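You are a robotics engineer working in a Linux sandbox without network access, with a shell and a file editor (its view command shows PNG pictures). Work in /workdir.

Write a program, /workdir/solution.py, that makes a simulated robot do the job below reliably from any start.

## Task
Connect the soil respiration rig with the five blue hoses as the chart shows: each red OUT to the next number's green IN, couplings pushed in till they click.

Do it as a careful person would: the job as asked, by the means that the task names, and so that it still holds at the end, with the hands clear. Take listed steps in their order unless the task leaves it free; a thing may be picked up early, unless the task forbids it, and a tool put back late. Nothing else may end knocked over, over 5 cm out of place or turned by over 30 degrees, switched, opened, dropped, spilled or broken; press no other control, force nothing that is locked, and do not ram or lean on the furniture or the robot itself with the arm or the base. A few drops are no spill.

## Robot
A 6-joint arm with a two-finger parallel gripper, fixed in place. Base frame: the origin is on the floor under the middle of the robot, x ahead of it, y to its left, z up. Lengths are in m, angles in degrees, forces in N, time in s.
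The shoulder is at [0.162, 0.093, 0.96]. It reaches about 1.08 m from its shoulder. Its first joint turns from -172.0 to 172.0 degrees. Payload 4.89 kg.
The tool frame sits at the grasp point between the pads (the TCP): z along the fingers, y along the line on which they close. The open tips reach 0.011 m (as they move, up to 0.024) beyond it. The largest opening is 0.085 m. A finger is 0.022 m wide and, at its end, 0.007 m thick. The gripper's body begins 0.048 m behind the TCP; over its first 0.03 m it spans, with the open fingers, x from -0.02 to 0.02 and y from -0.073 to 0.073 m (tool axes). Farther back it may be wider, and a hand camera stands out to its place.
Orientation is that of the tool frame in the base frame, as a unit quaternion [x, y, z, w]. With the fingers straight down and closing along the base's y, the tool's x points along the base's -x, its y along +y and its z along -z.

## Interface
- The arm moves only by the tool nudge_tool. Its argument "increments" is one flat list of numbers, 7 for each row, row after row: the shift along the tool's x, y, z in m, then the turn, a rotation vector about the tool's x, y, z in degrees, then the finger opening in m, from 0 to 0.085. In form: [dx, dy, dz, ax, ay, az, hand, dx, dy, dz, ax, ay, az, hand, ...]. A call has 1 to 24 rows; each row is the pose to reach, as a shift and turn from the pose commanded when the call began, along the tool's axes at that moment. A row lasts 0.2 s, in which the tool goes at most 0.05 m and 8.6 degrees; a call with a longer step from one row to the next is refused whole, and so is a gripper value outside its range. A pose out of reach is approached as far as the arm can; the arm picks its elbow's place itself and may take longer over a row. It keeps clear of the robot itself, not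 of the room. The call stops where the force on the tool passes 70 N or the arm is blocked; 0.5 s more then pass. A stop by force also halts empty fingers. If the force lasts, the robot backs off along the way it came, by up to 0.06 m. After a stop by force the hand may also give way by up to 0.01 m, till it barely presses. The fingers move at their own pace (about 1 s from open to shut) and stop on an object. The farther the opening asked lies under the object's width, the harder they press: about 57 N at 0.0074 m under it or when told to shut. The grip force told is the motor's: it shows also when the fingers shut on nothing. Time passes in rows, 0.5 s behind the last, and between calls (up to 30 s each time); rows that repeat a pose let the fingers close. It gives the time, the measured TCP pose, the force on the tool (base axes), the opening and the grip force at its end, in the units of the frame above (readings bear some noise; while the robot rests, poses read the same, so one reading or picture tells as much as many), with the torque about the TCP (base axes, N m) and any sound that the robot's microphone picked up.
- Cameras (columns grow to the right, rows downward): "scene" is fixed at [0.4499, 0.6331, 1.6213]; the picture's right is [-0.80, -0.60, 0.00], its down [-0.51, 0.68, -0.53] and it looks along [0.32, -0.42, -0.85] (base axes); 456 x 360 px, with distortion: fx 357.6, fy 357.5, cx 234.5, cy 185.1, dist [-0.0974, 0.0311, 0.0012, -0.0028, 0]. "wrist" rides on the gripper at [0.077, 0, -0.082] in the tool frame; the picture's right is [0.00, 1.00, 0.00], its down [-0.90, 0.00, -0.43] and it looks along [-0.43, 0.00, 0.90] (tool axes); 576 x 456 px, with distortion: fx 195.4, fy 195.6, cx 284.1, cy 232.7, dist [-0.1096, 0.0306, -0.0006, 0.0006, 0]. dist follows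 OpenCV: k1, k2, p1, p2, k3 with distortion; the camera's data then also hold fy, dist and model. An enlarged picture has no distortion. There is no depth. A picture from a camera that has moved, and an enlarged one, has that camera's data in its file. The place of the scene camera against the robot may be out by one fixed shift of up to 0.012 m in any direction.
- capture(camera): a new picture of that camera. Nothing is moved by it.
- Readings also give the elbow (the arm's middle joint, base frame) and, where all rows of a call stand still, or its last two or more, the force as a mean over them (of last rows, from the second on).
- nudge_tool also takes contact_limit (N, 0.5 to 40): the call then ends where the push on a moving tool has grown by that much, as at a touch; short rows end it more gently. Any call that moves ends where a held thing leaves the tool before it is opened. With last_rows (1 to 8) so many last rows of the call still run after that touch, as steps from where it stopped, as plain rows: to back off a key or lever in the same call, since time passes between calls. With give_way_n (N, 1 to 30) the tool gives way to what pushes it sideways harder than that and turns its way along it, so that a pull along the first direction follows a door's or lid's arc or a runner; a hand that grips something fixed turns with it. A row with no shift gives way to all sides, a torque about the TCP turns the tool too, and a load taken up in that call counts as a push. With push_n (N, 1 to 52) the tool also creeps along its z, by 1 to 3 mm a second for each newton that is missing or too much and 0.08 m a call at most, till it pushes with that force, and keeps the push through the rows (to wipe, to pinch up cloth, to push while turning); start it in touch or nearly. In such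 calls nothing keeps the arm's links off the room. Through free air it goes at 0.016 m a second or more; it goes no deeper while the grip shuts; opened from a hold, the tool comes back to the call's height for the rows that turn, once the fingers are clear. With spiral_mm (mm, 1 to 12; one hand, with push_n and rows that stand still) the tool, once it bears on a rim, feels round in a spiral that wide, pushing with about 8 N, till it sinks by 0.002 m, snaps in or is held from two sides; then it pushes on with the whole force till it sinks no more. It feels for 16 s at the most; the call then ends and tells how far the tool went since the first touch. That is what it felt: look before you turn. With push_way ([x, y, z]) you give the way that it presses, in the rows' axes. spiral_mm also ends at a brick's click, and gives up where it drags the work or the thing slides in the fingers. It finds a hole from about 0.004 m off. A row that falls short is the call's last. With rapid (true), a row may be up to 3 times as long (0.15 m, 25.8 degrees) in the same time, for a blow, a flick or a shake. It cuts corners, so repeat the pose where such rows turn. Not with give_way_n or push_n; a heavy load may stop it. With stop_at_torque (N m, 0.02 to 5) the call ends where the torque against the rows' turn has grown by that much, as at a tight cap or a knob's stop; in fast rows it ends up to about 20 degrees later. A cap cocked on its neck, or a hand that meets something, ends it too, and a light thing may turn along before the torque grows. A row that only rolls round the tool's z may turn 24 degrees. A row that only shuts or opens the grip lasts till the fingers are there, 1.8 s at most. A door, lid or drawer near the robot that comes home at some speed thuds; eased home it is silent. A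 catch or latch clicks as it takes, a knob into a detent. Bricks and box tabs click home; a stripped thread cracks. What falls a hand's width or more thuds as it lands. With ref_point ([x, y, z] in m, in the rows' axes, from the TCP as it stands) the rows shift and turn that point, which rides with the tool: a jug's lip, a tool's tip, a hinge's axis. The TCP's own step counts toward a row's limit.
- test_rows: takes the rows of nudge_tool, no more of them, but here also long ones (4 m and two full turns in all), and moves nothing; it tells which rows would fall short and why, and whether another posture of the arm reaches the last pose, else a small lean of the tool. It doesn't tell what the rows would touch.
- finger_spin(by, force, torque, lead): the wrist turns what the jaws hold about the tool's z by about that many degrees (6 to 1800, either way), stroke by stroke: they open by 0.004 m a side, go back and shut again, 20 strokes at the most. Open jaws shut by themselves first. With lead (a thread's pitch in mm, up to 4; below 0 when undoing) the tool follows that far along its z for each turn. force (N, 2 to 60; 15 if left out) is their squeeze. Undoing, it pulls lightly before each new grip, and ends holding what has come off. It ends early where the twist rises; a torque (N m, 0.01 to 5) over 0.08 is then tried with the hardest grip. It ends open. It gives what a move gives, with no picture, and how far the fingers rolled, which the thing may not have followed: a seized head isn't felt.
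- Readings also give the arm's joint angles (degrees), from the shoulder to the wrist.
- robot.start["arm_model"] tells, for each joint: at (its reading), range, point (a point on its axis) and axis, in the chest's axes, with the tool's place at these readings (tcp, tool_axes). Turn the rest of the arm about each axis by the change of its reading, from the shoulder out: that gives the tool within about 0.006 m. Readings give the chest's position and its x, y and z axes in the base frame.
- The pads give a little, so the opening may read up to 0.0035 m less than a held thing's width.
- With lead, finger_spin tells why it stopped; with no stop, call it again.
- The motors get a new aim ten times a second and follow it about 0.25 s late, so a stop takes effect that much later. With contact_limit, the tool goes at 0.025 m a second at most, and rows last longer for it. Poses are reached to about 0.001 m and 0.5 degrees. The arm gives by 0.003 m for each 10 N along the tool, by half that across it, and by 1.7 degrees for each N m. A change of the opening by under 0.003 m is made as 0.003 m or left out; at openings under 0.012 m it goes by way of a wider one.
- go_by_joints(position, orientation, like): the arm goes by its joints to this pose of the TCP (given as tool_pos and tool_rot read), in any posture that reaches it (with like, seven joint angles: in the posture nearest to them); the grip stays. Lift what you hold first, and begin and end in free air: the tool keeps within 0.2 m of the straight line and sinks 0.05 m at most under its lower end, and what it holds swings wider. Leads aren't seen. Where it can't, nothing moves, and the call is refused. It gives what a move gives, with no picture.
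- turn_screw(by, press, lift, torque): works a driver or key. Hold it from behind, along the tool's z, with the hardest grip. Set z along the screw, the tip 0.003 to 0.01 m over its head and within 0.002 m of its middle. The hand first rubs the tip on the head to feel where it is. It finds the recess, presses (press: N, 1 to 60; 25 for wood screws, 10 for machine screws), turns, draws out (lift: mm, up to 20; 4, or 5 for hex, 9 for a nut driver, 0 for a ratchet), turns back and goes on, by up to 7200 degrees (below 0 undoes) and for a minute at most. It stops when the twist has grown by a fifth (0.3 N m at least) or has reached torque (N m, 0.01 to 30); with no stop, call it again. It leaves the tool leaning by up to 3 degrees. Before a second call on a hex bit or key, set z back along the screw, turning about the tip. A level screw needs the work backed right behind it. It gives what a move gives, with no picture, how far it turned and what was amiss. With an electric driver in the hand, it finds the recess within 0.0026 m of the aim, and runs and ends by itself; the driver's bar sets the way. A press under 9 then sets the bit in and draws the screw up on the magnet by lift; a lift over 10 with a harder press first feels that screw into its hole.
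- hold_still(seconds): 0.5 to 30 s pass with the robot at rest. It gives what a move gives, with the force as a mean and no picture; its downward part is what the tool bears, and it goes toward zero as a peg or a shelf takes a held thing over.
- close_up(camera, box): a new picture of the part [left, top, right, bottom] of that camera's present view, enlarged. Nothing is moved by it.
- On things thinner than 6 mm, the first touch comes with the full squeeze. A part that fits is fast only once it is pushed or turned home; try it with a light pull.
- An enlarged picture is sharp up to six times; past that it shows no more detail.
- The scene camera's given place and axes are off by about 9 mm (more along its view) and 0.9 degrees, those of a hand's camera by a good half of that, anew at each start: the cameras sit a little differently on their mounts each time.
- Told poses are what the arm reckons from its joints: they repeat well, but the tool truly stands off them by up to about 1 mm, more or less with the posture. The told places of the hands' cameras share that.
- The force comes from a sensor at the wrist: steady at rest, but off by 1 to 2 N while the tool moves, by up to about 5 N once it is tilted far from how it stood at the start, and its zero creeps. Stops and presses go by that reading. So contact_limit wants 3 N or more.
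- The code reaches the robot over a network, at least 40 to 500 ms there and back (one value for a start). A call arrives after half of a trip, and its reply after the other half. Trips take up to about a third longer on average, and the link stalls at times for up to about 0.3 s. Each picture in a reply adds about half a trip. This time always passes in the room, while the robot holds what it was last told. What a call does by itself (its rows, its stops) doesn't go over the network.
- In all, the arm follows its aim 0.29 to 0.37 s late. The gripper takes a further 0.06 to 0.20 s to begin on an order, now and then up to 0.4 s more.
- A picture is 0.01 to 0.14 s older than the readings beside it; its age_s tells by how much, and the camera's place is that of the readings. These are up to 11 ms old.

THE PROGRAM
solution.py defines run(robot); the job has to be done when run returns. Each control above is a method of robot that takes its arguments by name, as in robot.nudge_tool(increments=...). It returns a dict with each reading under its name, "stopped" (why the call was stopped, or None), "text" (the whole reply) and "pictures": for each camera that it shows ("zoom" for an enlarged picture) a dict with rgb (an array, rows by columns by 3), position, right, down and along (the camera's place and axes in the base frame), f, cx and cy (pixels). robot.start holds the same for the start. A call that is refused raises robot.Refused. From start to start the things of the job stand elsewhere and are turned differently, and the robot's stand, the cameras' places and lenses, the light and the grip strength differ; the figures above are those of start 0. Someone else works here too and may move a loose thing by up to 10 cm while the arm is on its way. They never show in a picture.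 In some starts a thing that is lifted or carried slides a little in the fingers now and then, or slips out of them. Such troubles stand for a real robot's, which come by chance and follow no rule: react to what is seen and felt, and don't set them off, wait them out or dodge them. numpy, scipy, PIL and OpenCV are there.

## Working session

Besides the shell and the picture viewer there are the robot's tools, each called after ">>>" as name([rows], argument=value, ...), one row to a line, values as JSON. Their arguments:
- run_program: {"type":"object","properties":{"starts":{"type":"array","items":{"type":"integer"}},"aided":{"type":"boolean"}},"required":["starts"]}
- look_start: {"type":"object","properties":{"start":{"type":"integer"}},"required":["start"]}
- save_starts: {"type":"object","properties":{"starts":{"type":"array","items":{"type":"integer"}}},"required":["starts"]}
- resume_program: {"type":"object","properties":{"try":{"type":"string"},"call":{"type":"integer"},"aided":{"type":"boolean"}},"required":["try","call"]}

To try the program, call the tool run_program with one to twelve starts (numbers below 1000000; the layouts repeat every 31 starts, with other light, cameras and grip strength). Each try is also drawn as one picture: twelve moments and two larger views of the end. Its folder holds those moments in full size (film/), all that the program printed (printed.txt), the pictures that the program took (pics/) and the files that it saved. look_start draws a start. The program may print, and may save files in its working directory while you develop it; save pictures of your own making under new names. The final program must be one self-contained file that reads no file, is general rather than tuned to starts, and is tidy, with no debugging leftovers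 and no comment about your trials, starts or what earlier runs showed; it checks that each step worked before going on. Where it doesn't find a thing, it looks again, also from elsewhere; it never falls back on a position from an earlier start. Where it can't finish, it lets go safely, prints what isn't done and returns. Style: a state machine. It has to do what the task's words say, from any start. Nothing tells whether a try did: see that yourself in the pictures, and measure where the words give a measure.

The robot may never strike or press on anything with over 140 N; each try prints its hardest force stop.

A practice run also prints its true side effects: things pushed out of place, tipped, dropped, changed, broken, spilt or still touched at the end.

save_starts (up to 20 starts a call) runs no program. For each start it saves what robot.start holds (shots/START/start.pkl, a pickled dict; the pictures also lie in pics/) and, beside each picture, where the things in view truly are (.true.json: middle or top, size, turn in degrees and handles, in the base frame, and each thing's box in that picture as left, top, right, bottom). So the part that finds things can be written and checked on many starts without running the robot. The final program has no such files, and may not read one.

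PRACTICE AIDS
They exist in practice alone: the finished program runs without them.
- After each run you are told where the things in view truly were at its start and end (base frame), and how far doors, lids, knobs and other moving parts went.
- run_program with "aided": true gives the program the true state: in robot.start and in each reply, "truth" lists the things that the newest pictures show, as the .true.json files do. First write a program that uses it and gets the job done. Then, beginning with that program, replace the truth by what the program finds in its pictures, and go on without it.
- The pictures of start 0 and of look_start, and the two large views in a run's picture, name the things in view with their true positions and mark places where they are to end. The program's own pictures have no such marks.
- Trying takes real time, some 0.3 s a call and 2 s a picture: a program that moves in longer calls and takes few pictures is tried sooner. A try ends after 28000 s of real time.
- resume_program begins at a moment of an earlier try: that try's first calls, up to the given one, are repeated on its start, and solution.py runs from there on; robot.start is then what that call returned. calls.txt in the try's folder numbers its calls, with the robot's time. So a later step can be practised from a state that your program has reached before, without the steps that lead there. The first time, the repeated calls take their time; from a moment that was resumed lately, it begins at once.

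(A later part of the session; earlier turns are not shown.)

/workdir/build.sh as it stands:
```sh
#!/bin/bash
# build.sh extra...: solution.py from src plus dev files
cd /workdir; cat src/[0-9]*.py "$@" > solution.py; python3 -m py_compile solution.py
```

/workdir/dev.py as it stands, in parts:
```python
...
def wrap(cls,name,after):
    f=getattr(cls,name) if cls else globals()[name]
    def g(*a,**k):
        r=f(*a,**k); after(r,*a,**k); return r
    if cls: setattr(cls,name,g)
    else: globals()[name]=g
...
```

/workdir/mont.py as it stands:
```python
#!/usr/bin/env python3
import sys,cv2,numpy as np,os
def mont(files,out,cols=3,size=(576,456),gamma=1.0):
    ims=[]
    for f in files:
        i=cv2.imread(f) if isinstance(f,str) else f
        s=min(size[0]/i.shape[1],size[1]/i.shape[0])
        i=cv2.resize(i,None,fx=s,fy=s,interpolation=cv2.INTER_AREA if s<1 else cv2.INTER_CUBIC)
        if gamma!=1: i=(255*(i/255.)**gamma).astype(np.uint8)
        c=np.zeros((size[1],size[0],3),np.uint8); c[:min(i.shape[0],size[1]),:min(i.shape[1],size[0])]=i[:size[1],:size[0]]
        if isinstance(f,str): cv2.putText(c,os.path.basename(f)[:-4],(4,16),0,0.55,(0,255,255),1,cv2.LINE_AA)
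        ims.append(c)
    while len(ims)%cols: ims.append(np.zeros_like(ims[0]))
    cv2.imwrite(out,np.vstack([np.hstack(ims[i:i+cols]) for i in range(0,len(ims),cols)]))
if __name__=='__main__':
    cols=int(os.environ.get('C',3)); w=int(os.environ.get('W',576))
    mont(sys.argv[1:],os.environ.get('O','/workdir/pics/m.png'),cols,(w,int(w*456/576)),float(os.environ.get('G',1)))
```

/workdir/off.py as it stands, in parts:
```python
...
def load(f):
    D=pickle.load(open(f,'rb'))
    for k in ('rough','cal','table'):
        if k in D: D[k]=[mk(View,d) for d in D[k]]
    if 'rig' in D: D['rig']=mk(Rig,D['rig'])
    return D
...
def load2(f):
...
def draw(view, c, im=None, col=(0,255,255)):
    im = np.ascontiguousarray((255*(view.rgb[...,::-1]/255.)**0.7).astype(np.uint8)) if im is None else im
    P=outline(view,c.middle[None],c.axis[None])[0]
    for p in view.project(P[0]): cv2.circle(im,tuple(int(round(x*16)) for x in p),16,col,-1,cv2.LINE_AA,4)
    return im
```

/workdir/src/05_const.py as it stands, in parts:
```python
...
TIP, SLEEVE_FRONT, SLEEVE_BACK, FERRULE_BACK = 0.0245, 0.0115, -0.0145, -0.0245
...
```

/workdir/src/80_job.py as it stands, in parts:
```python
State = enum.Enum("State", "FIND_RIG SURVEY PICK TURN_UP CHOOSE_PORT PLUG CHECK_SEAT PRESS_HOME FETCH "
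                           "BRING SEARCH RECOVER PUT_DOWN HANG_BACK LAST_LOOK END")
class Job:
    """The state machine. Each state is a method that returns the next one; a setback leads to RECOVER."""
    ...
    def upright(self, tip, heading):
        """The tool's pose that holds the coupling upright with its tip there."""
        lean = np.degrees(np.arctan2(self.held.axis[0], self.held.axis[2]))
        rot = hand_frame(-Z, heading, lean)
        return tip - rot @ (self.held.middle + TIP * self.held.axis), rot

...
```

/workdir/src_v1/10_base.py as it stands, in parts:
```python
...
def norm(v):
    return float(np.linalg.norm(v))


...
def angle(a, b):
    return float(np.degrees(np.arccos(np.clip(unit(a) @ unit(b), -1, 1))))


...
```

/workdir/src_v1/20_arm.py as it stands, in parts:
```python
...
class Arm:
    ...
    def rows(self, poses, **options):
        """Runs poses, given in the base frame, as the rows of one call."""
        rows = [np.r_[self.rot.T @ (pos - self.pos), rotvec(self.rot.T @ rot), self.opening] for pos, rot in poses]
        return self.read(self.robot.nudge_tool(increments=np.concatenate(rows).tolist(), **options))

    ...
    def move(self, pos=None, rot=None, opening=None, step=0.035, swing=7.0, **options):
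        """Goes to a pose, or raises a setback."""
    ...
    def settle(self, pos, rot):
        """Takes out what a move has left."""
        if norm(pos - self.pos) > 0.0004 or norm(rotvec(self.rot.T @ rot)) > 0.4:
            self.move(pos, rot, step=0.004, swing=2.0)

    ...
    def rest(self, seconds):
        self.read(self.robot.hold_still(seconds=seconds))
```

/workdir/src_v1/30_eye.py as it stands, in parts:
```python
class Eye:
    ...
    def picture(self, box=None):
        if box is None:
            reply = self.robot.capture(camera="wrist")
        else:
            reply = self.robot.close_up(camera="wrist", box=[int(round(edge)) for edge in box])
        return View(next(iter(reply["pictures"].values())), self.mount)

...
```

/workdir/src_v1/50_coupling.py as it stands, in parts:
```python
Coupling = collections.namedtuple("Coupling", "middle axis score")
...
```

```bash
cd /workdir && grep -v "^RECOVER" runs/021_start6/log.txt | sed -n '20,130p' | cut -c1-150; echo; grep -B8 -A6 "not seen in" runs/021_start10/log.txt
```

```text
PLUG call 122 t 218
  held 0.47 moved [-0.3 -0.9  0.3] lean 44 err [ 0.1 -0.4  1.1] t0/2
  press 18 -0.6  left [-1. -0. -0.]
  press 46 5.1 click left [ 0. -0. -2.]
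CHECK_SEAT call 142 t 246
  rise IN 6 0.2 [0.859]
SURVEY call 143 t 246
  table 10 burden [-8, -8, 13, -8, -8, 13, -8, -8, -8, 13]
PICK call 156 t 262
  close 0.46 [0.687 0.653 0.747] [ 0.  -1.1 -0.8] t91/90
TURN_UP call 169 t 298
  held 0.56 moved [-3.2 -0.8  1.5] lean 58 err [ 3.3 -1.3  2.2] t6/1
CHOOSE_PORT call 178 t 316
PLUG call 180 t 322
  held 0.57 moved [ 0.5  0.8 -0.2] lean 59 err [ 3.3 -0.4  2. ] t0/6
  press 18 6.5  left [ 0. -1.  1.]
  spiral [-0.0015, -0.0058, -0.0075]  it sank and bears again, or call 193
  press 18 -0.3  left [-1. -3. -1.]
  press 46 -3.9  left [-0. -2. -1.]
CHECK_SEAT call 209 t 372
  rise IN 2 None [0.855]
  rise IN 2 None [0.855]
  rise IN 2 None [0.855]
CHECK_SEAT: no coupling stands in IN 2
SURVEY call 218 t 385
  table 8 burden [-8, -8, 13, -8, 13, -8, -8, 13]
PICK call 230 t 398
  close 0.47 [0.67  0.468 0.748] [ 0.1 -1.4  0. ] t90/90
TURN_UP call 243 t 432
  held 0.62 moved [-0.8 -0.8  1. ] lean 49 err [ 2.1 -0.8  1.2] t6/1
CHOOSE_PORT call 252 t 450
PLUG call 255 t 458
  held 0.58 moved [ 0.6  0.2 -0.6] lean 50 err [ 1.1 -0.   1. ] t1/6
PLUG: the arm stopped in row 3: the force on the tool changed by as much as was asked
PUT_DOWN call 261 t 467
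SURVEY call 272 t 494
  table 8 burden [-4, 14, 14, 4, -4, 4, 14, 4]
PICK call 284 t 510
  close 0.46 [0.529 0.148 0.747] [ 0.2 -1.  -0.9] t91/90
TURN_UP call 296 t 543
  held 0.60 moved [-4.5 -1.   1.5] lean 58 err [ 4.7 -1.   3.5] t6/1
CHOOSE_PORT call 304 t 557
PLUG call 306 t 564
  held 0.62 moved [-0.1 -0.1  0.7] lean 57 err [ 5.3 -0.6  2.5] t0/6
  press 18 6.8  left [-2.  0.  0.]
  spiral [-0.002, 0.0065, -0.0073]  it sank and bears again, or call 319
  press 18 -0.2  left [-2.  1. -0.]
  press 46 -0.8  left [-2.  0.  2.]
  heard thud call 334
CHECK_SEAT call 334 t 619
  rise OUT 4 None []
  rise OUT 4 None []
  rise OUT 4 None []
CHECK_SEAT: no coupling stands in OUT 4
SURVEY call 343 t 632
  table 9 burden [13, 11, 13, 1, -8, -8, 1, 13, -8]
PICK call 355 t 646
PICK: the coupling is no longer where it was
SURVEY call 365 t 677
  table 10 burden [13, 13, -3, -3, -8, -8, 7, -3, 12, -8]
PICK call 377 t 693
  close 0.48 [0.711 0.189 0.749] [ 0.2 -0.9 -0.4] t97/96
TURN_UP call 389 t 728
  held 0.65 moved [-1.2 -0.4  1.7] lean 58 err [ 2.6 -0.7  2.7] t6/1
CHOOSE_PORT call 397 t 742
PLUG call 399 t 749
  held 0.56 moved [ 0.2  0.5 -0.1] lean 59 err [2.6 0.1 1.7] t0/5
PLUG: the arm stopped in row 3: the force on the tool changed by as much as was asked
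PUT_DOWN call 405 t 758
SURVEY call 416 t 786
  table 5 burden [-8, 12, 12, -8, -8]
PICK call 428 t 801
  close 0.49 [0.63  0.151 0.749] [-0.1 -1.  -0.3] t96/94
TURN_UP call 441 t 832
  held 0.63 moved [-4.1 -0.6  1.9] lean 58 err [ 4.2 -1.   3.1] t6/1
CHOOSE_PORT call 449 t 846
PLUG call 451 t 853
  held 0.52 moved [ 3.7  0.8 -4. ] lean 66 err [-1.6  0.1  1.5] t7/5
  press 18 5.3  left [-0. -1.  2.]
  spiral [-0.0009, -0.0013, -0.0046]  it sank and bears again, or call 465
  press 18 -1.6  left [ 0. -0.  3.]
  press 46 0.1 click left [-2. -0.  4.]
CHECK_SEAT call 481 t 907
  rise IN 2 0.2 [0.845, 0.859]
FETCH call 482 t 907
BRING call 488 t 917
  close 0.62 [0.766 0.53  0.795] [-0.3 -1.1  1.1] t14/16
PLUG call 503 t 945
  held 0.42 moved [-0.3 -1.  -0.2] lean 39 err [-0.  -1.3  1.3] t5/3
  press 18 -0.8  left [2. 3. 1.]
  press 46 1.3 click left [-2.  0. -0.]
CHECK_SEAT call 530 t 983
  rise OUT 1 0.0 [0.859]
SURVEY call 531 t 983
  table 5 burden [14, 14, -8, -8, 14]
PICK call 544 t 1000
  close 0.37 [0.675 0.098 0.749] [-0.8 -1.5  0.2] t81/86
TURN_UP call 555 t 1032
  held 0.58 moved [ 0.  -0.5  0.1] lean 73 err [-0.4 -1.1  1.3] t8/9
CHOOSE_PORT call 564 t 1048
PLUG call 566 t 1057
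  held 0.59 moved [-0.2 -0.4  0.9] lean 73 err [ 0.4 -1.2  1.1] t0/1
  press 18 -1.0  left [-2.  1. -0.]
  press 46 -0.1  left [-2.  2.  2.]
CHECK_SEAT call 590 t 1092
  rise OUT 4 5.0 [0.863]
PRESS_HOME call 591 t 1092
PRESS_HOME: the arm fell short of a pose
Not done: OUT 2 to IN 3.
Not done: OUT 3 to IN 4.
Not done: OUT 4 to IN 5.

CHECK_SEAT call 407 t 650
  rise IN 4 -0.5 [0.859]
FETCH call 408 t 650
BRING call 414 t 658
  close 0.63 [0.728 0.204 0.795] [ 0.9 -1.2 -0.7] t15/17
PLUG call 428 t 682
  held 0.31 moved [-1.1 -0.4  0.1] lean 41 err [ 1.5 -0.9  0. ] t3/4
  held 0.18 moved [-0.9 -0.8 -0.1] lean 41 err [ 1.1 -1.3  0.1] t6/4
PLUG: the coupling is not seen in the fingers
RECOVER call 432 t 685
HANG_BACK call 433 t 688
RECOVER call 438 t 698
FETCH call 440 t 700
BRING call 445 t 707
  close 0.65 [0.729 0.208 0.794] [ 1.4 -0.4 -0.1] t14/17
```

```bash
cd /workdir && cat > t2.py <<'E'
from off import *
ims=[]
for s,ns in ((3,(376,486,543,625)),(6,(177,303,310,455))):
    L=load2(f'runs/021_start{s}/d.pkl')
    H=[l for l in L if l['kind']=='held']
    for n in ns:
        l=min(H,key=lambda l:abs(l['n']-n))
        c=Coupling(*l['found']); v=l['views'][0]
        T=[t for t in l['truth'] if t['name']=='hose coupling']; t=min(T,key=lambda t:norm(t['centre']-c.middle))
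        if n==376: print(t)
        print(s,l['n'],v.f,v.size)
        ims.append(draw(v,c))
mont(ims,'pics/m.png',4,(480,380))
cv2.imwrite('pics/m2.png',np.hstack([cv2.resize(ims[i],None,fx=1.6,fy=1.6,interpolation=cv2.INTER_CUBIC) for i in (3,6)]))
E
python3 t2.py
```

```text
{'name': 'hose coupling', 'centre': [0.759, 0.308, 0.906], 'size': [0.016, 0.016, 0.049], 'yaw': 119.0, 'tilt': 3, 'foot_top_z': [0.881, 0.931]}
3 375 [698.3 698.3] [576 454]
3 485 [698.3 698.3] [576 454]
3 542 [704.6 704.6] [576 454]
3 624 [699.4 699.4] [576 454]
6 176 [699.4 699.4] [576 454]
6 302 [693.2 693.2] [576 454]
6 309 [694.9 694.9] [576 454]
6 454 [695.4 695.4] [576 454]
```

View /workdir/pics/m2.png

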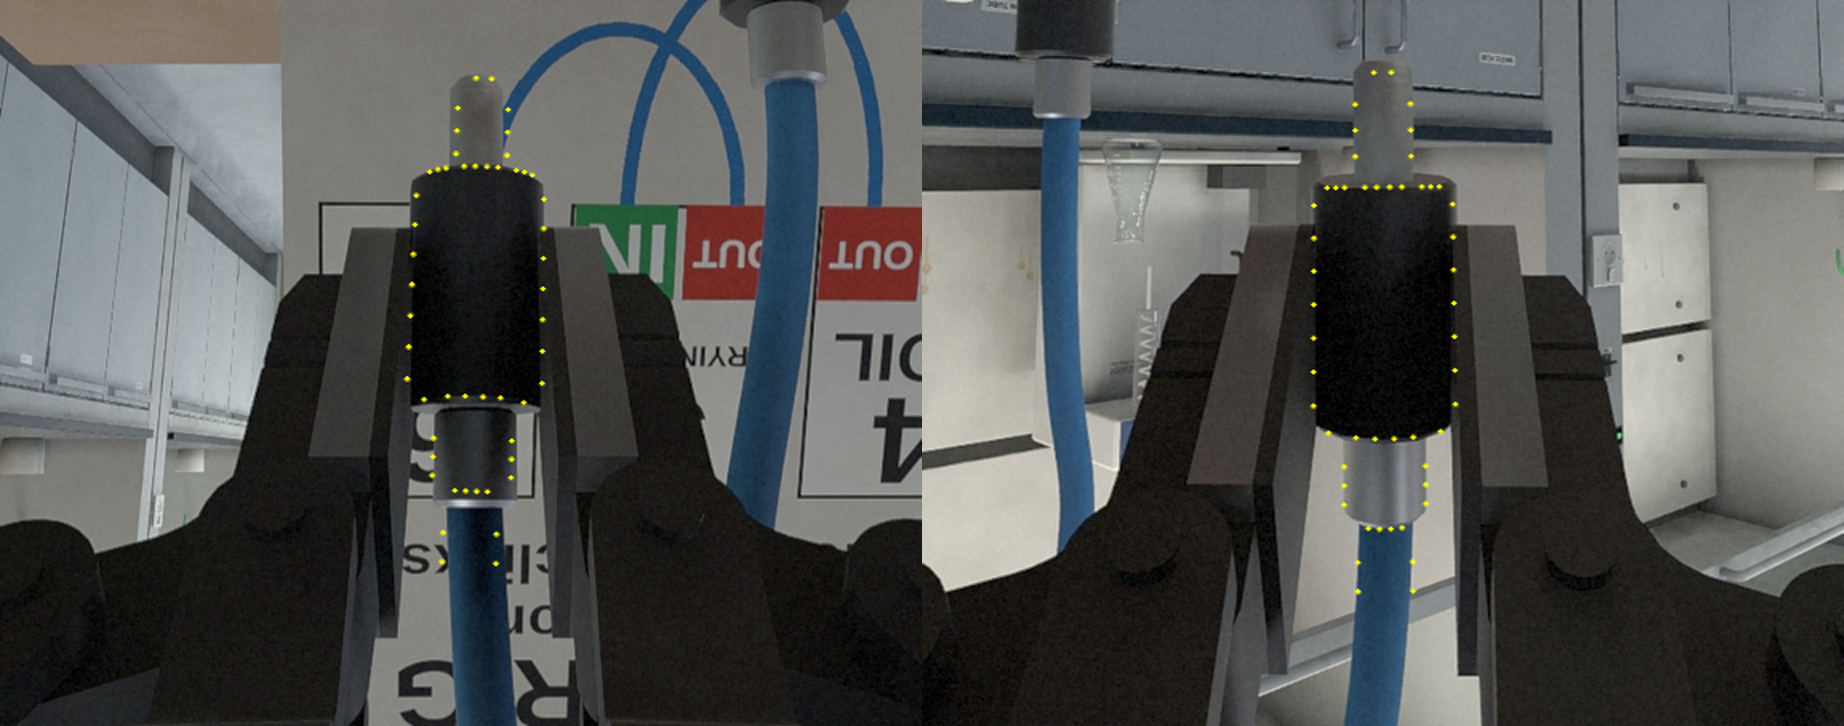

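```bash
cd /workdir && ls -l --time-style=full-iso runs/021_start*/log.txt runs/021_start*/film.png | awk '{print $7,$9}'; nproc; sed -n '495,499p' runs/021_start3/calls.txt | cut -c1-600; python3 - <<'E'
import pickle
s=pickle.load(open('shots/0/start.pkl','rb')); print(s['text'][:700])
E
cat > t3.py <<'E'
from off import *
for s in (10,3,6,17):
    L=load2(f'runs/021_start{s}/d.pkl')
    H=[l for l in L if l['kind']=='held']
    for l in H:
        c=Coupling(*l['found']); R=l['rot']
        T=[t for t in l['truth'] if t['name']=='hose coupling']; t=min(T,key=lambda t:norm(t['centre']-c.middle))
        m=R.T@(t['centre']-l['pos'])*1000; e=R.T@(c.middle-l['pos'])*1000; ax=R.T@c.axis
        hl=angle(R[:,2],-Z)
        print(s,l['n'],'true',m.round(1),'est',e.round(1),'hand %.0f tilt %d estlean %.0f'%(hl,t['tilt'],np.degrees(np.arctan2(ax[0],ax[2]))))
E
python3 t3.py
```

```text
00:00:00.000000000 runs/021_start10/film.png
11:47:45.436859923 runs/021_start10/log.txt
00:00:00.000000000 runs/021_start17/film.png
11:42:21.441834104 runs/021_start17/log.txt
00:00:00.000000000 runs/021_start3/film.png
12:01:20.268493976 runs/021_start3/log.txt
00:00:00.000000000 runs/021_start6/film.png
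11:49:58.525654546 runs/021_start6/log.txt
2
495 910.3 s nudge_tool
496 925.6 s nudge_tool
497 927.0 s nudge_tool
498 928.5 s nudge_tool
499 930.0 s nudge_tool
time_s: 0.0
tool_pos: [0.5045, -0.2888, 1.0658]
tool_rot: [0.0, 1.0, 0.0, 0.0]
contact_force: [0.0, 0.0, 0.0]
ft_torque: [0.0, 0.0, 0.0]
finger_gap: 0.085
grasp_force: 0.0
joint angles: [-47.6, 3.8, 0.0, 97.4, 101.2, 90.0, -47.7]
elbow: [0.0842, -0.0161, 1.3839]
chest position: [-0.0001, 0.0001, 0.96]
chest axes: [[1.0, 0.0, 0.0], [0.0, 1.0, 0.0], [0.0, 0.0, 1.0]]
10 66 true [ 1.4  0.1 24.8] est [ 0.6 -0.3 25.7] hand 55 tilt 2 estlean 53
10 74 true [ 1.4  0.2 24.6] est [ 1.3 -0.9 25.1] hand 53 tilt 1 estlean 53
10 118 true [ 2.7  0.4 22.2] est [ 2.5 -0.4 23.4] hand 45 tilt 1 estlean 45
10 171 true [ 2.4 -0.3 23.2] est [ 1.4 -0.7 25.5] hand 65 tilt 1 estlean 61
10 178 true [ 2.   0.2 23.8] est [ 1.5 -1.1 24.8] hand 61 tilt 3 estlean 61
10 226 true [ 1.8 -0.3 21.8] est [ 0.9 -1.1 22.6] hand 45 tilt 2 estlean 44
10 279 true [ 1.4  0.2 23.8] est [ 1.  -0.6 24.6] hand 55 tilt 2 estlean 54
10 287 true [ 1.7  0.1 24. ] est [ 1.   0.4 24.5] hand 54 tilt 0 estlean 53
10 329 true [ 3.6  0.2 19.9] est [ 1.4 -0.6 24.3] hand 45 tilt 0 estlean 44
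10 384 true [ 1.  -0.3 22.9] est [-0.  -0.1 24.8] hand 55 tilt 1 estlean 51
10 392 true [ 0.3  0.7 22.9] est [ 1.  -0.9 23.6] hand 51 tilt 4 estlean 55
10 431 true [ 3.2  0.5 22. ] est [ 2.2 -0.4 23. ] hand 45 tilt 4 estlean 41
10 432 true [ 3.2  0.5 22. ] est [ 2.4 -0.8 22.8] hand 45 tilt 4 estlean 41
10 463 true [ 3.4  0.6 20.3] est [ 2.8 -0.7 21.6] hand 45 tilt 4 estlean 40
10 464 true [ 3.4  0.6 20.3] est [ 0.8 -0.6 25.9] hand 45 tilt 4 estlean 45
10 522 true [ 1.3 -0.  24.9] est [ 1.1 -0.5 25.6] hand 55 tilt 1 estlean 55
10 530 true [ 1.6  0.2 25.4] est [ 1.2  0.2 25.7] hand 55 tilt 1 estlean 55
10 574 true [ 3.  -0.1 21.7] est [ 1.  -0.4 25.9] hand 45 tilt 2 estlean 45
3 66 true [ 2.9  0.6 24.2] est [ 2.5  1.4 24.2] hand 55 tilt 2 estlean 54
3 74 true [ 3.1  0.3 25.4] est [ 2.1  1.5 25.1] hand 54 tilt 1 estlean 54
3 118 true [ 3.7 -0.  22.8] est [ 3.1  1.3 22.7] hand 45 tilt 2 estlean 44
3 176 true [ 3.5 -0.1 24.3] est [ 2.5  1.4 24.2] hand 55 tilt 1 estlean 55
3 184 true [ 2.8 -0.5 24.9] est [ 2.8  0.4 22.9] hand 55 tilt 1 estlean 55
3 227 true [ 3.2  0.3 22.5] est [ 0.9  1.5 26. ] hand 45 tilt 2 estlean 45
3 284 true [ 2.4 -0.4 24.2] est [ 2.6  1.4 22.9] hand 65 tilt 4 estlean 73
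3 291 true [ 3.  -0.3 24.8] est [ 2.3  1.3 24.9] hand 74 tilt 4 estlean 69
3 375 true [ 3.1  0.3 22.2] est [-0.1  1.3 26.3] hand 44 tilt 3 estlean 44
3 437 true [ 2.9 -0.2 24.1] est [ 1.9  1.  23.5] hand 55 tilt 0 estlean 56
3 445 true [ 2.4 -0.2 24.9] est [ 2.4  0.8 23. ] hand 56 tilt 1 estlean 56
3 485 true [ 2.9  0.5 23.9] est [ 0.2  1.2 26.5] hand 46 tilt 3 estlean 41
3 542 true [ 1.9  0.2 24. ] est [-1.2  1.4 27.7] hand 45 tilt 3 estlean 44
3 624 true [ 2.8  0.2 24.3] est [-1.1  1.5 28.8] hand 45 tilt 3 estlean 45
3 684 true [ 2.2  0.8 24.8] est [-1.3  1.6 28. ] hand 65 tilt 0 estlean 60
3 691 true [ 2.6 -0.2 24.6] est [-1.   1.  27.6] hand 60 tilt 5 estlean 60
3 748 true [ 3.  -0.1 23.6] est [ 1.9  1.3 22.7] hand 45 tilt 2 estlean 44
6 66 true [ 3.2 -0.2 24.5] est [-0.2 -0.4 25.7] hand 64 tilt 1 estlean 59
6 73 true [ 3.1  0.5 24. ] est [-0.4 -1.  26.5] hand 59 tilt 5 estlean 58
6 125 true [ 2.8 -0.5 23.1] est [ 1.9 -0.9 22.4] hand 45 tilt 2 estlean 44
6 176 true [ 2.1  0.5 24.6] est [-1.2 -0.8 26.6] hand 65 tilt 1 estlean 58
6 183 true [ 2.7  0.4 24.7] est [-0.8  0.1 26.5] hand 58 tilt 6 estlean 59
6 250 true [ 3.2  0.  24.4] est [ 1.  -0.8 25.5] hand 55 tilt 1 estlean 49
6 258 true [ 3.1 -0.6 24.8] est [ 1.6 -0.6 24.9] hand 49 tilt 6 estlean 50
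6 302 true [ 2.6  0.  23.2] est [-2.5 -1.  26. ] hand 65 tilt 1 estlean 58
6 309 true [ 2.3 -0.5 23.5] est [-2.6 -1.  26.7] hand 58 tilt 6 estlean 57
6 395 true [ 4.3  0.3 24.5] est [ 0.8 -0.4 25.7] hand 65 tilt 1 estlean 58
6 402 true [ 3.8  0.  24.2] est [ 1.   0.1 25.6] hand 59 tilt 5 estlean 59
6 447 true [ 2.3  0.5 23.8] est [-2.2 -0.6 26.3] hand 65 tilt 1 estlean 58
6 454 true [ 1.9  0.2 24.4] est [ 1.5  0.2 22.3] hand 59 tilt 5 estlean 66
6 506 true [ 3.   0.3 23.3] est [ 2.1 -1.  22.3] hand 45 tilt 3 estlean 39
6 562 true [ 3.2  0.6 25.8] est [ 2.2 -0.5 24.9] hand 65 tilt 9 estlean 73
6 569 true [ 3.2  0.3 25.7] est [ 2.  -0.9 25.8] hand 73 tilt 1 estlean 73
17 66 true [ 1.  -0.5 22.4] est [ 0.6 -1.5 23.7] hand 55 tilt 3 estlean 55
17 74 true [ 0.9  0.1 22. ] est [ 0.5 -0.5 23.7] hand 55 tilt 3 estlean 56
17 120 true [ 3.6  0.1 21.6] est [ 2.6 -1.5 23.9] hand 45 tilt 1 estlean 46
17 172 true [ 2.1 -0.  24.3] est [ 2.8 -1.2 23.7] hand 54 tilt 3 estlean 57
17 179 true [ 2.  -0.4 24.3] est [ 1.1 -0.8 25.6] hand 57 tilt 1 estlean 54
17 222 true [ 2.2  0.2 22.3] est [ 3.2 -1.3 22.1] hand 45 tilt 2 estlean 45
17 273 true [ 2.1 -0.2 24.2] est [ 2.5 -1.3 24.2] hand 55 tilt 2 estlean 57
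17 281 true [ 2.5  0.3 24.1] est [ 3.2 -1.  23.6] hand 57 tilt 0 estlean 57
17 325 true [ 1.8 -0.5 22.2] est [ 1.7 -1.4 24. ] hand 45 tilt 3 estlean 43
17 378 true [ 1.4 -0.  24.6] est [ 1.7 -1.2 24.3] hand 56 tilt 1 estlean 54
17 386 true [ 1.3 -0.4 23.5] est [ 1.5 -0.9 24.3] hand 54 tilt 1 estlean 55
17 429 true [ 2.5  0.1 21.8] est [ 3.4 -1.4 21.8] hand 45 tilt 2 estlean 44
17 484 true [ 2.1 -0.5 23.9] est [ 2.1 -1.7 24.9] hand 55 tilt 5 estlean 57
17 492 true [ 2.2  0.3 24. ] est [ 2.5 -1.  24.5] hand 57 tilt 3 estlean 57
17 533 true [ 1.1  0.5 21.2] est [ 2.3 -1.2 21.4] hand 45 tilt 3 estlean 43
```

```bash
cd /workdir && cat > exp1.py <<'E'

def plug_exp(self):
    arm, port, heading = self.arm, self.port, self.heading
    self.held=self.prior
    arm.move(*self.upright(port.place + 0.035 * Z, heading), step=0.015, swing=4)
    side=np.cross(Z,heading); F=np.c_[heading,side,Z]
    for off in ((6,0),(-6,0),(0,6),(-16,0),(4,-4),(0,0)):
        pos, rot = self.upright(port.place+(off[0]*heading+off[1]*side)/1000, heading)
        arm.move(pos + 0.004 * Z, rot, step=0.01, swing=3)
        arm.settle(pos + 0.004 * Z, rot)
        R=[]
        for k in range(3):
            arm.rest(0.5); R.append(np.r_[arm.reply['contact_force'],arm.reply['ft_torque']])
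        f0=arm.force; t0=np.mean(R,0)[3:]
        print('OFF',off,'idle',np.array(R).std(0).round(4),R[0])
        for k in range(8):
            arm.rows([(arm.pos-0.002*Z,arm.rot)]*3)
            f=arm.force-f0; t=np.array(arm.reply['ft_torque'])-t0
            tip=arm.rot@(self.held.middle+TIP*self.held.axis)
            rx=(tip[2]*f[0]-t[1])/f[2]; ry=(t[0]+tip[2]*f[1])/f[2]
            print('   z %.1f'%((arm.pos[2]-pos[2])*1000),(f@F).round(1),(t@F).round(3),'tip-est',((np.array([rx,ry,tip[2]])-tip)@F*1000).round(1)[:2] if f[2]>4 else '', arm.reply.get('heard') or '')
            if f[2]>(14 if off!=(0,0) else 30) or arm.clicked: break
        self.eye.picture()
        T=[t for t in SPY.truth if t['name']=='hose coupling']; m=arm.pos+arm.rot@self.held.middle
        t=min(T,key=lambda t:norm(t['centre']-m)); print('   true-est',((t['centre']-m)@F*1000).round(1),t['tilt'])
        if off!=(0,0): arm.rows([(arm.pos+0.012*Z,arm.rot)]*2)
    return State.END
Job.plug=plug_exp
wrap(Job,'take',lambda r,job:setattr(job,'prior',job.held))
E
./build.sh dev.py exp1.py
```

```text
(no output)
```

>>> run_program(starts=[6,3], aided=true)

```text
start 6: the program ran to its end; ended at 232 s after 149 calls; force stops 0; side effects: tr hose2 b is still touched; picture: runs/022_start6/film.png
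truly, at the start (base frame, m): air hose middle [0.583, 0.662, 0.744]; hose coupling middle [0.687, 0.654, 0.748], turned -115.0 degrees; hose coupling middle [0.658, 0.588, 0.748], turned -114.0 degrees; air hose middle [0.595, 0.396, 0.744]; hose coupling middle [0.67, 0.469, 0.748], turned -66.0 degrees; hose coupling middle [0.7, 0.403, 0.748], turned -66.0 degrees; air hose middle [0.607, 0.235, 0.744]; hose coupling middle [0.693, 0.294, 0.748], turned -75.0 degrees; hose coupling middle [0.709, 0.234, 0.748], turned -69.0 degrees; air hose middle [0.591, 0.059, 0.75]; hose coupling middle [0.676, 0.1, 0.749], turned 131.0 degrees; hose coupling middle [0.683, 0.075, 0.749], turned 84.0 degrees; air hose middle [0.625, 0.01, 0.744]; hose coupling middle [0.73, 0.013, 0.748], turned -108.0 degrees; hose coupling middle [0.707, -0.056, 0.748], turned -108.0 degrees
truly, at the end (base frame, m): air hose middle [0.583, 0.662, 0.744]; hose coupling middle [0.658, 0.588, 0.748], turned -114.0 degrees; air hose middle [0.595, 0.396, 0.744]; hose coupling middle [0.67, 0.469, 0.748], turned -66.0 degrees; hose coupling middle [0.7, 0.403, 0.748], turned -66.0 degrees; air hose middle [0.769, 0.099, 0.924]; hose coupling middle [0.771, 0.102, 0.803], turned 43.0 degrees; hose coupling middle [0.81, 0.143, 0.865], turned 42.0 degrees; air hose middle [0.591, 0.059, 0.75]; hose coupling middle [0.676, 0.1, 0.749], turned 131.0 degrees; hose coupling middle [0.683, 0.075, 0.749], turned 84.0 degrees; air hose middle [0.625, 0.01, 0.744]; hose coupling middle [0.73, 0.013, 0.748], turned -108.0 degrees; hose coupling middle [0.707, -0.056, 0.748], turned -108.0 degrees; soil respiration rig middle [0.83, 0.3, 0.793], turned -90.0 degrees; hose chart middle [1.022, 0.41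, 0.873], turned -93.0 degrees
Not done: OUT 1 to IN 2.
Not done: OUT 2 to IN 3.
Not done: OUT 3 to IN 4.
Not done: OUT 4 to IN 5.
Not done: OUT 5 to IN 6.
spirals 0 presses 0 home 0

start 3: the program ran to its end; ended at 257 s after 150 calls; force stops 0; side effects: tr hose4 a is still touched; picture: runs/022_start3/film.png
truly, at the start (base frame, m): air hose middle [0.536, 0.449, 0.744]; hose coupling middle [0.633, 0.49, 0.748], turned -87.0 degrees; hose coupling middle [0.637, 0.418, 0.748], turned -87.0 degrees; air hose middle [0.536, 0.276, 0.744]; hose coupling middle [0.639, 0.296, 0.748], turned -99.0 degrees; hose coupling middle [0.628, 0.225, 0.748], turned -99.0 degrees; air hose middle [0.532, 0.099, 0.747]; hose coupling middle [0.621, 0.157, 0.748], turned -76.0 degrees; hose coupling middle [0.634, 0.09, 0.748], turned -74.0 degrees; air hose middle [0.549, 0.023, 0.747]; hose coupling middle [0.645, -0.001, 0.749], turned -124.0 degrees; hose coupling middle [0.626, -0.047, 0.748], turned -114.0 degrees; air hose middle [0.564, -0.151, 0.744]; hose coupling middle [0.661, -0.112, 0.748], turned -88.0 degrees; hose coupling middle [0.663, -0.184, 0.748], turned -88.0 degrees
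truly, at the end (base frame, m): air hose middle [0.536, 0.449, 0.744]; hose coupling middle [0.633, 0.49, 0.748], turned -87.0 degrees; hose coupling middle [0.637, 0.418, 0.748], turned -87.0 degrees; air hose middle [0.536, 0.276, 0.744]; hose coupling middle [0.628, 0.225, 0.748], turned -99.0 degrees; air hose middle [0.532, 0.099, 0.747]; hose coupling middle [0.621, 0.157, 0.748], turned -76.0 degrees; hose coupling middle [0.634, 0.09, 0.748], turned -74.0 degrees; air hose middle [0.549, 0.023, 0.747]; hose coupling middle [0.645, -0.001, 0.749], turned -124.0 degrees; hose coupling middle [0.626, -0.047, 0.748], turned -114.0 degrees; air hose middle [0.715, 0.384, 0.926]; hose coupling middle [0.76, 0.347, 0.865], turned 150.0 degrees; hose coupling middle [0.717, 0.381, 0.807], turned 148.0 degrees; soil respiration rig middle [0.78, 0.15, 0.793], turned -90.0 degrees; hose chart middle [0.965, 0.109, 0.873], turned -93.0 degrees
Not done: OUT 1 to IN 2.
Not done: OUT 2 to IN 3.
Not done: OUT 3 to IN 4.
Not done: OUT 4 to IN 5.
Not done: OUT 5 to IN 6.
spirals 0 presses 0 home 0
```

```bash
cd /workdir; for s in 6 3; do grep -A70 "^OFF" runs/022_start$s/log.txt | grep -v "Not done"; done
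```

```text
OFF (6, 0) idle [0.17   0.0943 0.     0.0125 0.017  0.0249] [-2.1   1.4  -0.7  -0.09 -0.12  0.07]
   z 1.7 [-0.2 -0.3  0.1] [ 0.068 -0.021  0.097] tip-est  
   z 0.7 [-0.  -0.5  2.7] [ 0.033 -0.057  0.077] tip-est  
   z 0.7 [-0.  -0.8  6.4] [ 0.026 -0.106  0.087] tip-est [-3.   8.9] 
   z 0.6 [-0.1 -0.9 10.1] [-0.023 -0.17   0.047] tip-est [-2.8  1.5] 
   z 0.5 [ 0.  -1.1 13.8] [-0.002 -0.276  0.067] tip-est [-0.3  2.9] 
   z 0.5 [-0.9 -2.  17.5] [-0.094 -0.283  0.017] tip-est [-2.2 -0.8] 
   true-est [ 0.3  0.2 -0.9] 2
OFF (-6, 0) idle [0.0471 0.0471 0.     0.0047 0.0047 0.0047] [-1.4   0.4  -0.9  -0.04 -0.11  0.05]
   z 2.5 [ 0.  -0.5  0.5] [0.031 0.092 0.067] tip-est  
   z 0.9 [-0.2 -0.6  1.5] [ 0.031 -0.078  0.087] tip-est  
   z 0.9 [-0.1 -0.7  5.1] [ 0.038 -0.113  0.097] tip-est [ 3.1 12.9] 
   z 0.8 [-0.1 -1.   8.9] [ 0.01  -0.212  0.077] tip-est [4.2 5.8] 
   z 0.7 [-0.1 -1.4 12.7] [-0.012 -0.262  0.077] tip-est [0.9 3.6] 
   z 0.7 [-0.  -1.9 16.5] [-0.026 -0.304  0.057] tip-est [-1.8  2.9] 
   true-est [-0.4  0.4 -1.1] 2
OFF (0, 6) idle [0.0471 0.0471 0.0471 0.     0.0047 0.    ] [-1.4  -0.4  -1.6  -0.04 -0.16  0.13]
   z 2.0 [-0.5 -0.   0.5] [0.012 0.002 0.02 ] tip-est  
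   z 0.9 [-0.6 -0.2  2.3] [ 0.019 -0.118  0.05 ] tip-est  
   z 0.9 [-0.6 -0.2  5.3] [ 0.033 -0.16   0.07 ] tip-est [14.6  7.4] 
   z 0.8 [-0.7 -0.4  9. ] [-0.002 -0.21   0.03 ] tip-est [6.4 1.1] 
   z 0.7 [-0.8 -0.6 12.8] [ 0.012 -0.266  0.06 ] tip-est [3.1 2.6] 
   z 0.5 [-0.6 -0.9 16.2] [-0.009 -0.401  0.05 ] tip-est [5.9 1.4] 
   true-est [ 0.1  0.6 -0.9] 2
OFF (-16, 0) idle [0.0943 0.0471 0.     0.0047 0.0125 0.0094] [-1.9  -0.3  -0.8   0.03 -0.13  0.17]
   z 2.6 [-0.  -0.  -0.1] [-0.014 -0.005 -0.023] tip-est  
   z 0.8 [-0.1 -0.   0.5] [-0.007 -0.068 -0.003] tip-est  
   z 0.7 [-0.  -0.3  4.3] [ 0.    -0.146  0.017] tip-est [13.9  3.1] 
   z 0.6 [ 0.1 -0.8  8.2] [-0.028 -0.217 -0.003] tip-est [5.8 0.2] 
   z 0.5 [ 0.3 -1.1 11.9] [-0.049 -0.309 -0.033] tip-est [ 4.9 -0.4] 
   z 0.5 [ 0.3 -1.5 15.3] [-0.056 -0.401 -0.033] tip-est [5.1 0. ] 
   true-est [-0.6  0.1 -1.9] 2
OFF (4, -4) idle [0.0471 0.0471 0.     0.0125 0.0047 0.0082] [-2.8   0.9  -1.4  -0.14 -0.25  0.15]
   z 1.3 [ 0.2 -0.2  0.2] [0.033 0.057 0.04 ] tip-est  
   z 0.8 [ 0.7 -0.2  2.2] [-0.002  0.035  0.01 ] tip-est  
   z 0.6 [ 0.8 -0.4  6.6] [-0.009 -0.057  0.   ] tip-est [-16.   1.] 
   z 0.6 [ 0.9 -0.5 10.4] [-0.024 -0.099  0.01 ] tip-est [-14.   -0.3] 
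   z 0.5 [ 1.1 -0.6 14.3] [-0.016 -0.205  0.   ] tip-est [-9.   0.3] 
   true-est [ 0.  -0.1 -0.8] 2
OFF (0, 0) idle [0.0816 0.0471 0.1414 0.0189 0.0125 0.0047] [-2.1   0.6  -1.7  -0.13 -0.21  0.12]
   z 2.4 [-0.4  0.   0.5] [0.014 0.024 0.007] tip-est  
   z -0.1 [-0.3 -0.   0.6] [0.021 0.045 0.017] tip-est  
   z -1.4 [-0.8 -0.8  2.5] [0.127 0.01  0.157] tip-est  
   z -1.7 [-0.3 -0.9  4.9] [ 0.134 -0.054  0.157] tip-est [-6.3 35.3] 
   z -2.2 [-0.3 -1.3  8. ] [ 0.127 -0.104  0.167] tip-est [-5.6 22.4] 
   z -3.0 [-0.2 -1.4 10.4] [ 0.134 -0.181  0.197] tip-est [-1.9 18.1] 
   z -5.8 [ 0.3 -0.9 11.4] [ 0.05  -0.167  0.077] tip-est [-6.3  7.3] 
   z -5.9 [ 0.3 -0.5 13. ] [ 0.035 -0.224  0.057] tip-est [-3.9  4.1] 
   true-est [-0.5  0.5 -1.4] 1
OFF (6, 0) idle [0.0471 0.0471 0.0943 0.0094 0.0047 0.0047] [ 0.5   1.6  -0.8  -0.05 -0.01 -0.06]
   z 1.6 [-0.1  0.2 -0.1] [ 0.021 -0.012 -0.007] tip-est  
   z 0.8 [-0.   0.4  2.4] [ 0.014 -0.061 -0.007] tip-est  
   z 0.7 [-0.   0.4  6.6] [-0.    -0.174 -0.017] tip-est [ 4.6 -2.6] 
   z 0.6 [ 0.2  0.4 10.9] [ 0.014 -0.316  0.003] tip-est [ 6.1 -0.3] 
   z 0.4 [ 0.5  0.5 15.5] [-0.007 -0.394 -0.017] tip-est [ 1.9 -1.7] 
   true-est [-1.3  0.2 -0.6] 1
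OFF (-6, 0) idle [0.     0.0471 0.1247 0.0094 0.0125 0.0047] [ 0.7   2.1  -1.7   0.01 -0.05 -0.1 ]
   z 2.3 [-0.6  0.2  0.4] [-0.009 -0.014 -0.013] tip-est  
   z 0.8 [-0.4 -0.2  2.8] [ 0.019 -0.057  0.047] tip-est  
   z 0.6 [-0.4 -0.2  8.4] [ 0.026 -0.163  0.047] tip-est [-0.9  4.3] 
   z 0.5 [-0.2 -0.2 12. ] [ 0.04  -0.262  0.067] tip-est [0.4 4.3] 
   z 0.5 [-0.1 -0.1 15.7] [ 0.026 -0.332  0.037] tip-est [-0.9  2.2] 
   true-est [-1.1  0.  -0.6] 1
OFF (0, 6) idle [0.0816 0.17   0.0816 0.0125 0.0141 0.0189] [ 0.    1.2  -1.1   0.02 -0.06 -0.09]
   z 2.6 [0.2 0.2 0.2] [-0.012  0.04  -0.013] tip-est  
   z 0.8 [0.5 0.  1.1] [-0.012  0.04   0.007] tip-est  
   z 0.7 [0.4 0.1 5. ] [ 0.009 -0.038  0.007] tip-est [-17.1   1.6] 
   z 0.7 [-0.8 -0.7  9.1] [-0.005 -0.094  0.027] tip-est [-8.6  2.7] 
   z 0.5 [ 0.4 -0.3 12.4] [ 0.031 -0.229  0.057] tip-est [-5.   3.4] 
   z 0.3 [ 0.7 -0.3 16.7] [ 0.038 -0.363  0.067] tip-est [-2.1  3.3] 
   true-est [-0.2  0.3 -0.5] 1
OFF (-16, 0) idle [0.     0.0471 0.0471 0.0082 0.0082 0.0094] [ 0.9   1.7  -1.1   0.    0.   -0.02]
   z 2.6 [-0.3 -0.1 -0.4] [ 0.014 -0.071  0.023] tip-est  
   z 0.4 [-0.2  0.1 -0.1] [ 0.007 -0.021  0.023] tip-est  
   z -1.7 [-0.3  0.3 -0.1] [-0.007 -0.021 -0.027] tip-est  
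   z -3.9 [-0.1  0.2 -0.2] [ 0.007 -0.064 -0.007] tip-est  
   z -5.8 [-0.6  0.3 -0.2] [-0.021 -0.064 -0.037] tip-est  
   z -6.6 [-0.9  0.4  2.8] [-0.    -0.127 -0.017] tip-est  
   z -6.6 [-0.3  0.3  5.9] [-0.    -0.269  0.003] tip-est [25.5 -1.7] 
   z -6.7 [-0.8  0.4  9.8] [ 0.014 -0.368  0.013] tip-est [18.5 -0.1] 
   true-est [-0.4 -0.1 -0.3] 1
OFF (4, -4) idle [0.17   0.0471 0.     0.0047 0.0082 0.0189] [-0.1   1.1  -0.9   0.   -0.05 -0.07]
   z 3.0 [0.2 0.1 0. ] [ 0.009  0.005 -0.013] tip-est  
   z 1.0 [0.3 0.1 0.1] [-0.005  0.047 -0.033] tip-est  
   z 0.8 [-0.9 -0.1  3.9] [-0.005  0.033 -0.023] tip-est  
   z 0.6 [ 0.4 -0.1  8.2] [ 0.038 -0.123  0.047] tip-est [-9.1  5.3] 
   z 0.5 [ 0.7  0.1 12.8] [ 0.023 -0.207  0.007] tip-est [-8.1  1.8] 
   z 0.3 [ 0.9  0.  16.9] [ 0.045 -0.342  0.017] tip-est [-4.2  2.7] 
   true-est [-1.1 -0.1 -0.6] 1
OFF (0, 0) idle [0.0471 0.0816 0.0471 0.0141 0.0094 0.0125] [ 0.5   1.2  -1.    0.02 -0.01 -0.02]
   z 2.1 [-0.   0.   0.1] [0.005 0.005 0.017] tip-est  
   z 0.0 [-0.   0.  -0.1] [-0.002  0.012  0.007] tip-est  
   z -1.4 [ 1.  -2.1  2.4] [-0.087 -0.073 -0.023] tip-est  
   z -1.8 [ 1.8 -2.6  5. ] [-0.059 -0.101 -0.003] tip-est [-14.8   7.2] 
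   z -2.5 [ 1.7 -2.5  8. ] [-0.087 -0.2   -0.033] tip-est [-4.8  0.3] 
   z -3.0 [ 1.9 -2.5  9.8] [-0.073 -0.257 -0.023] tip-est [-2.8  2. ] 
   z -5.8 [ 1.5 -1.7 10.3] [-0.052 -0.236 -0.003] tip-est [-4.3  1.2] 
   z -6.0 [ 2.2 -2.5 13.3] [-0.087 -0.37  -0.013] tip-est [-0.5  0.4] 
   true-est [-1.3  0.1 -1.1] 1
```

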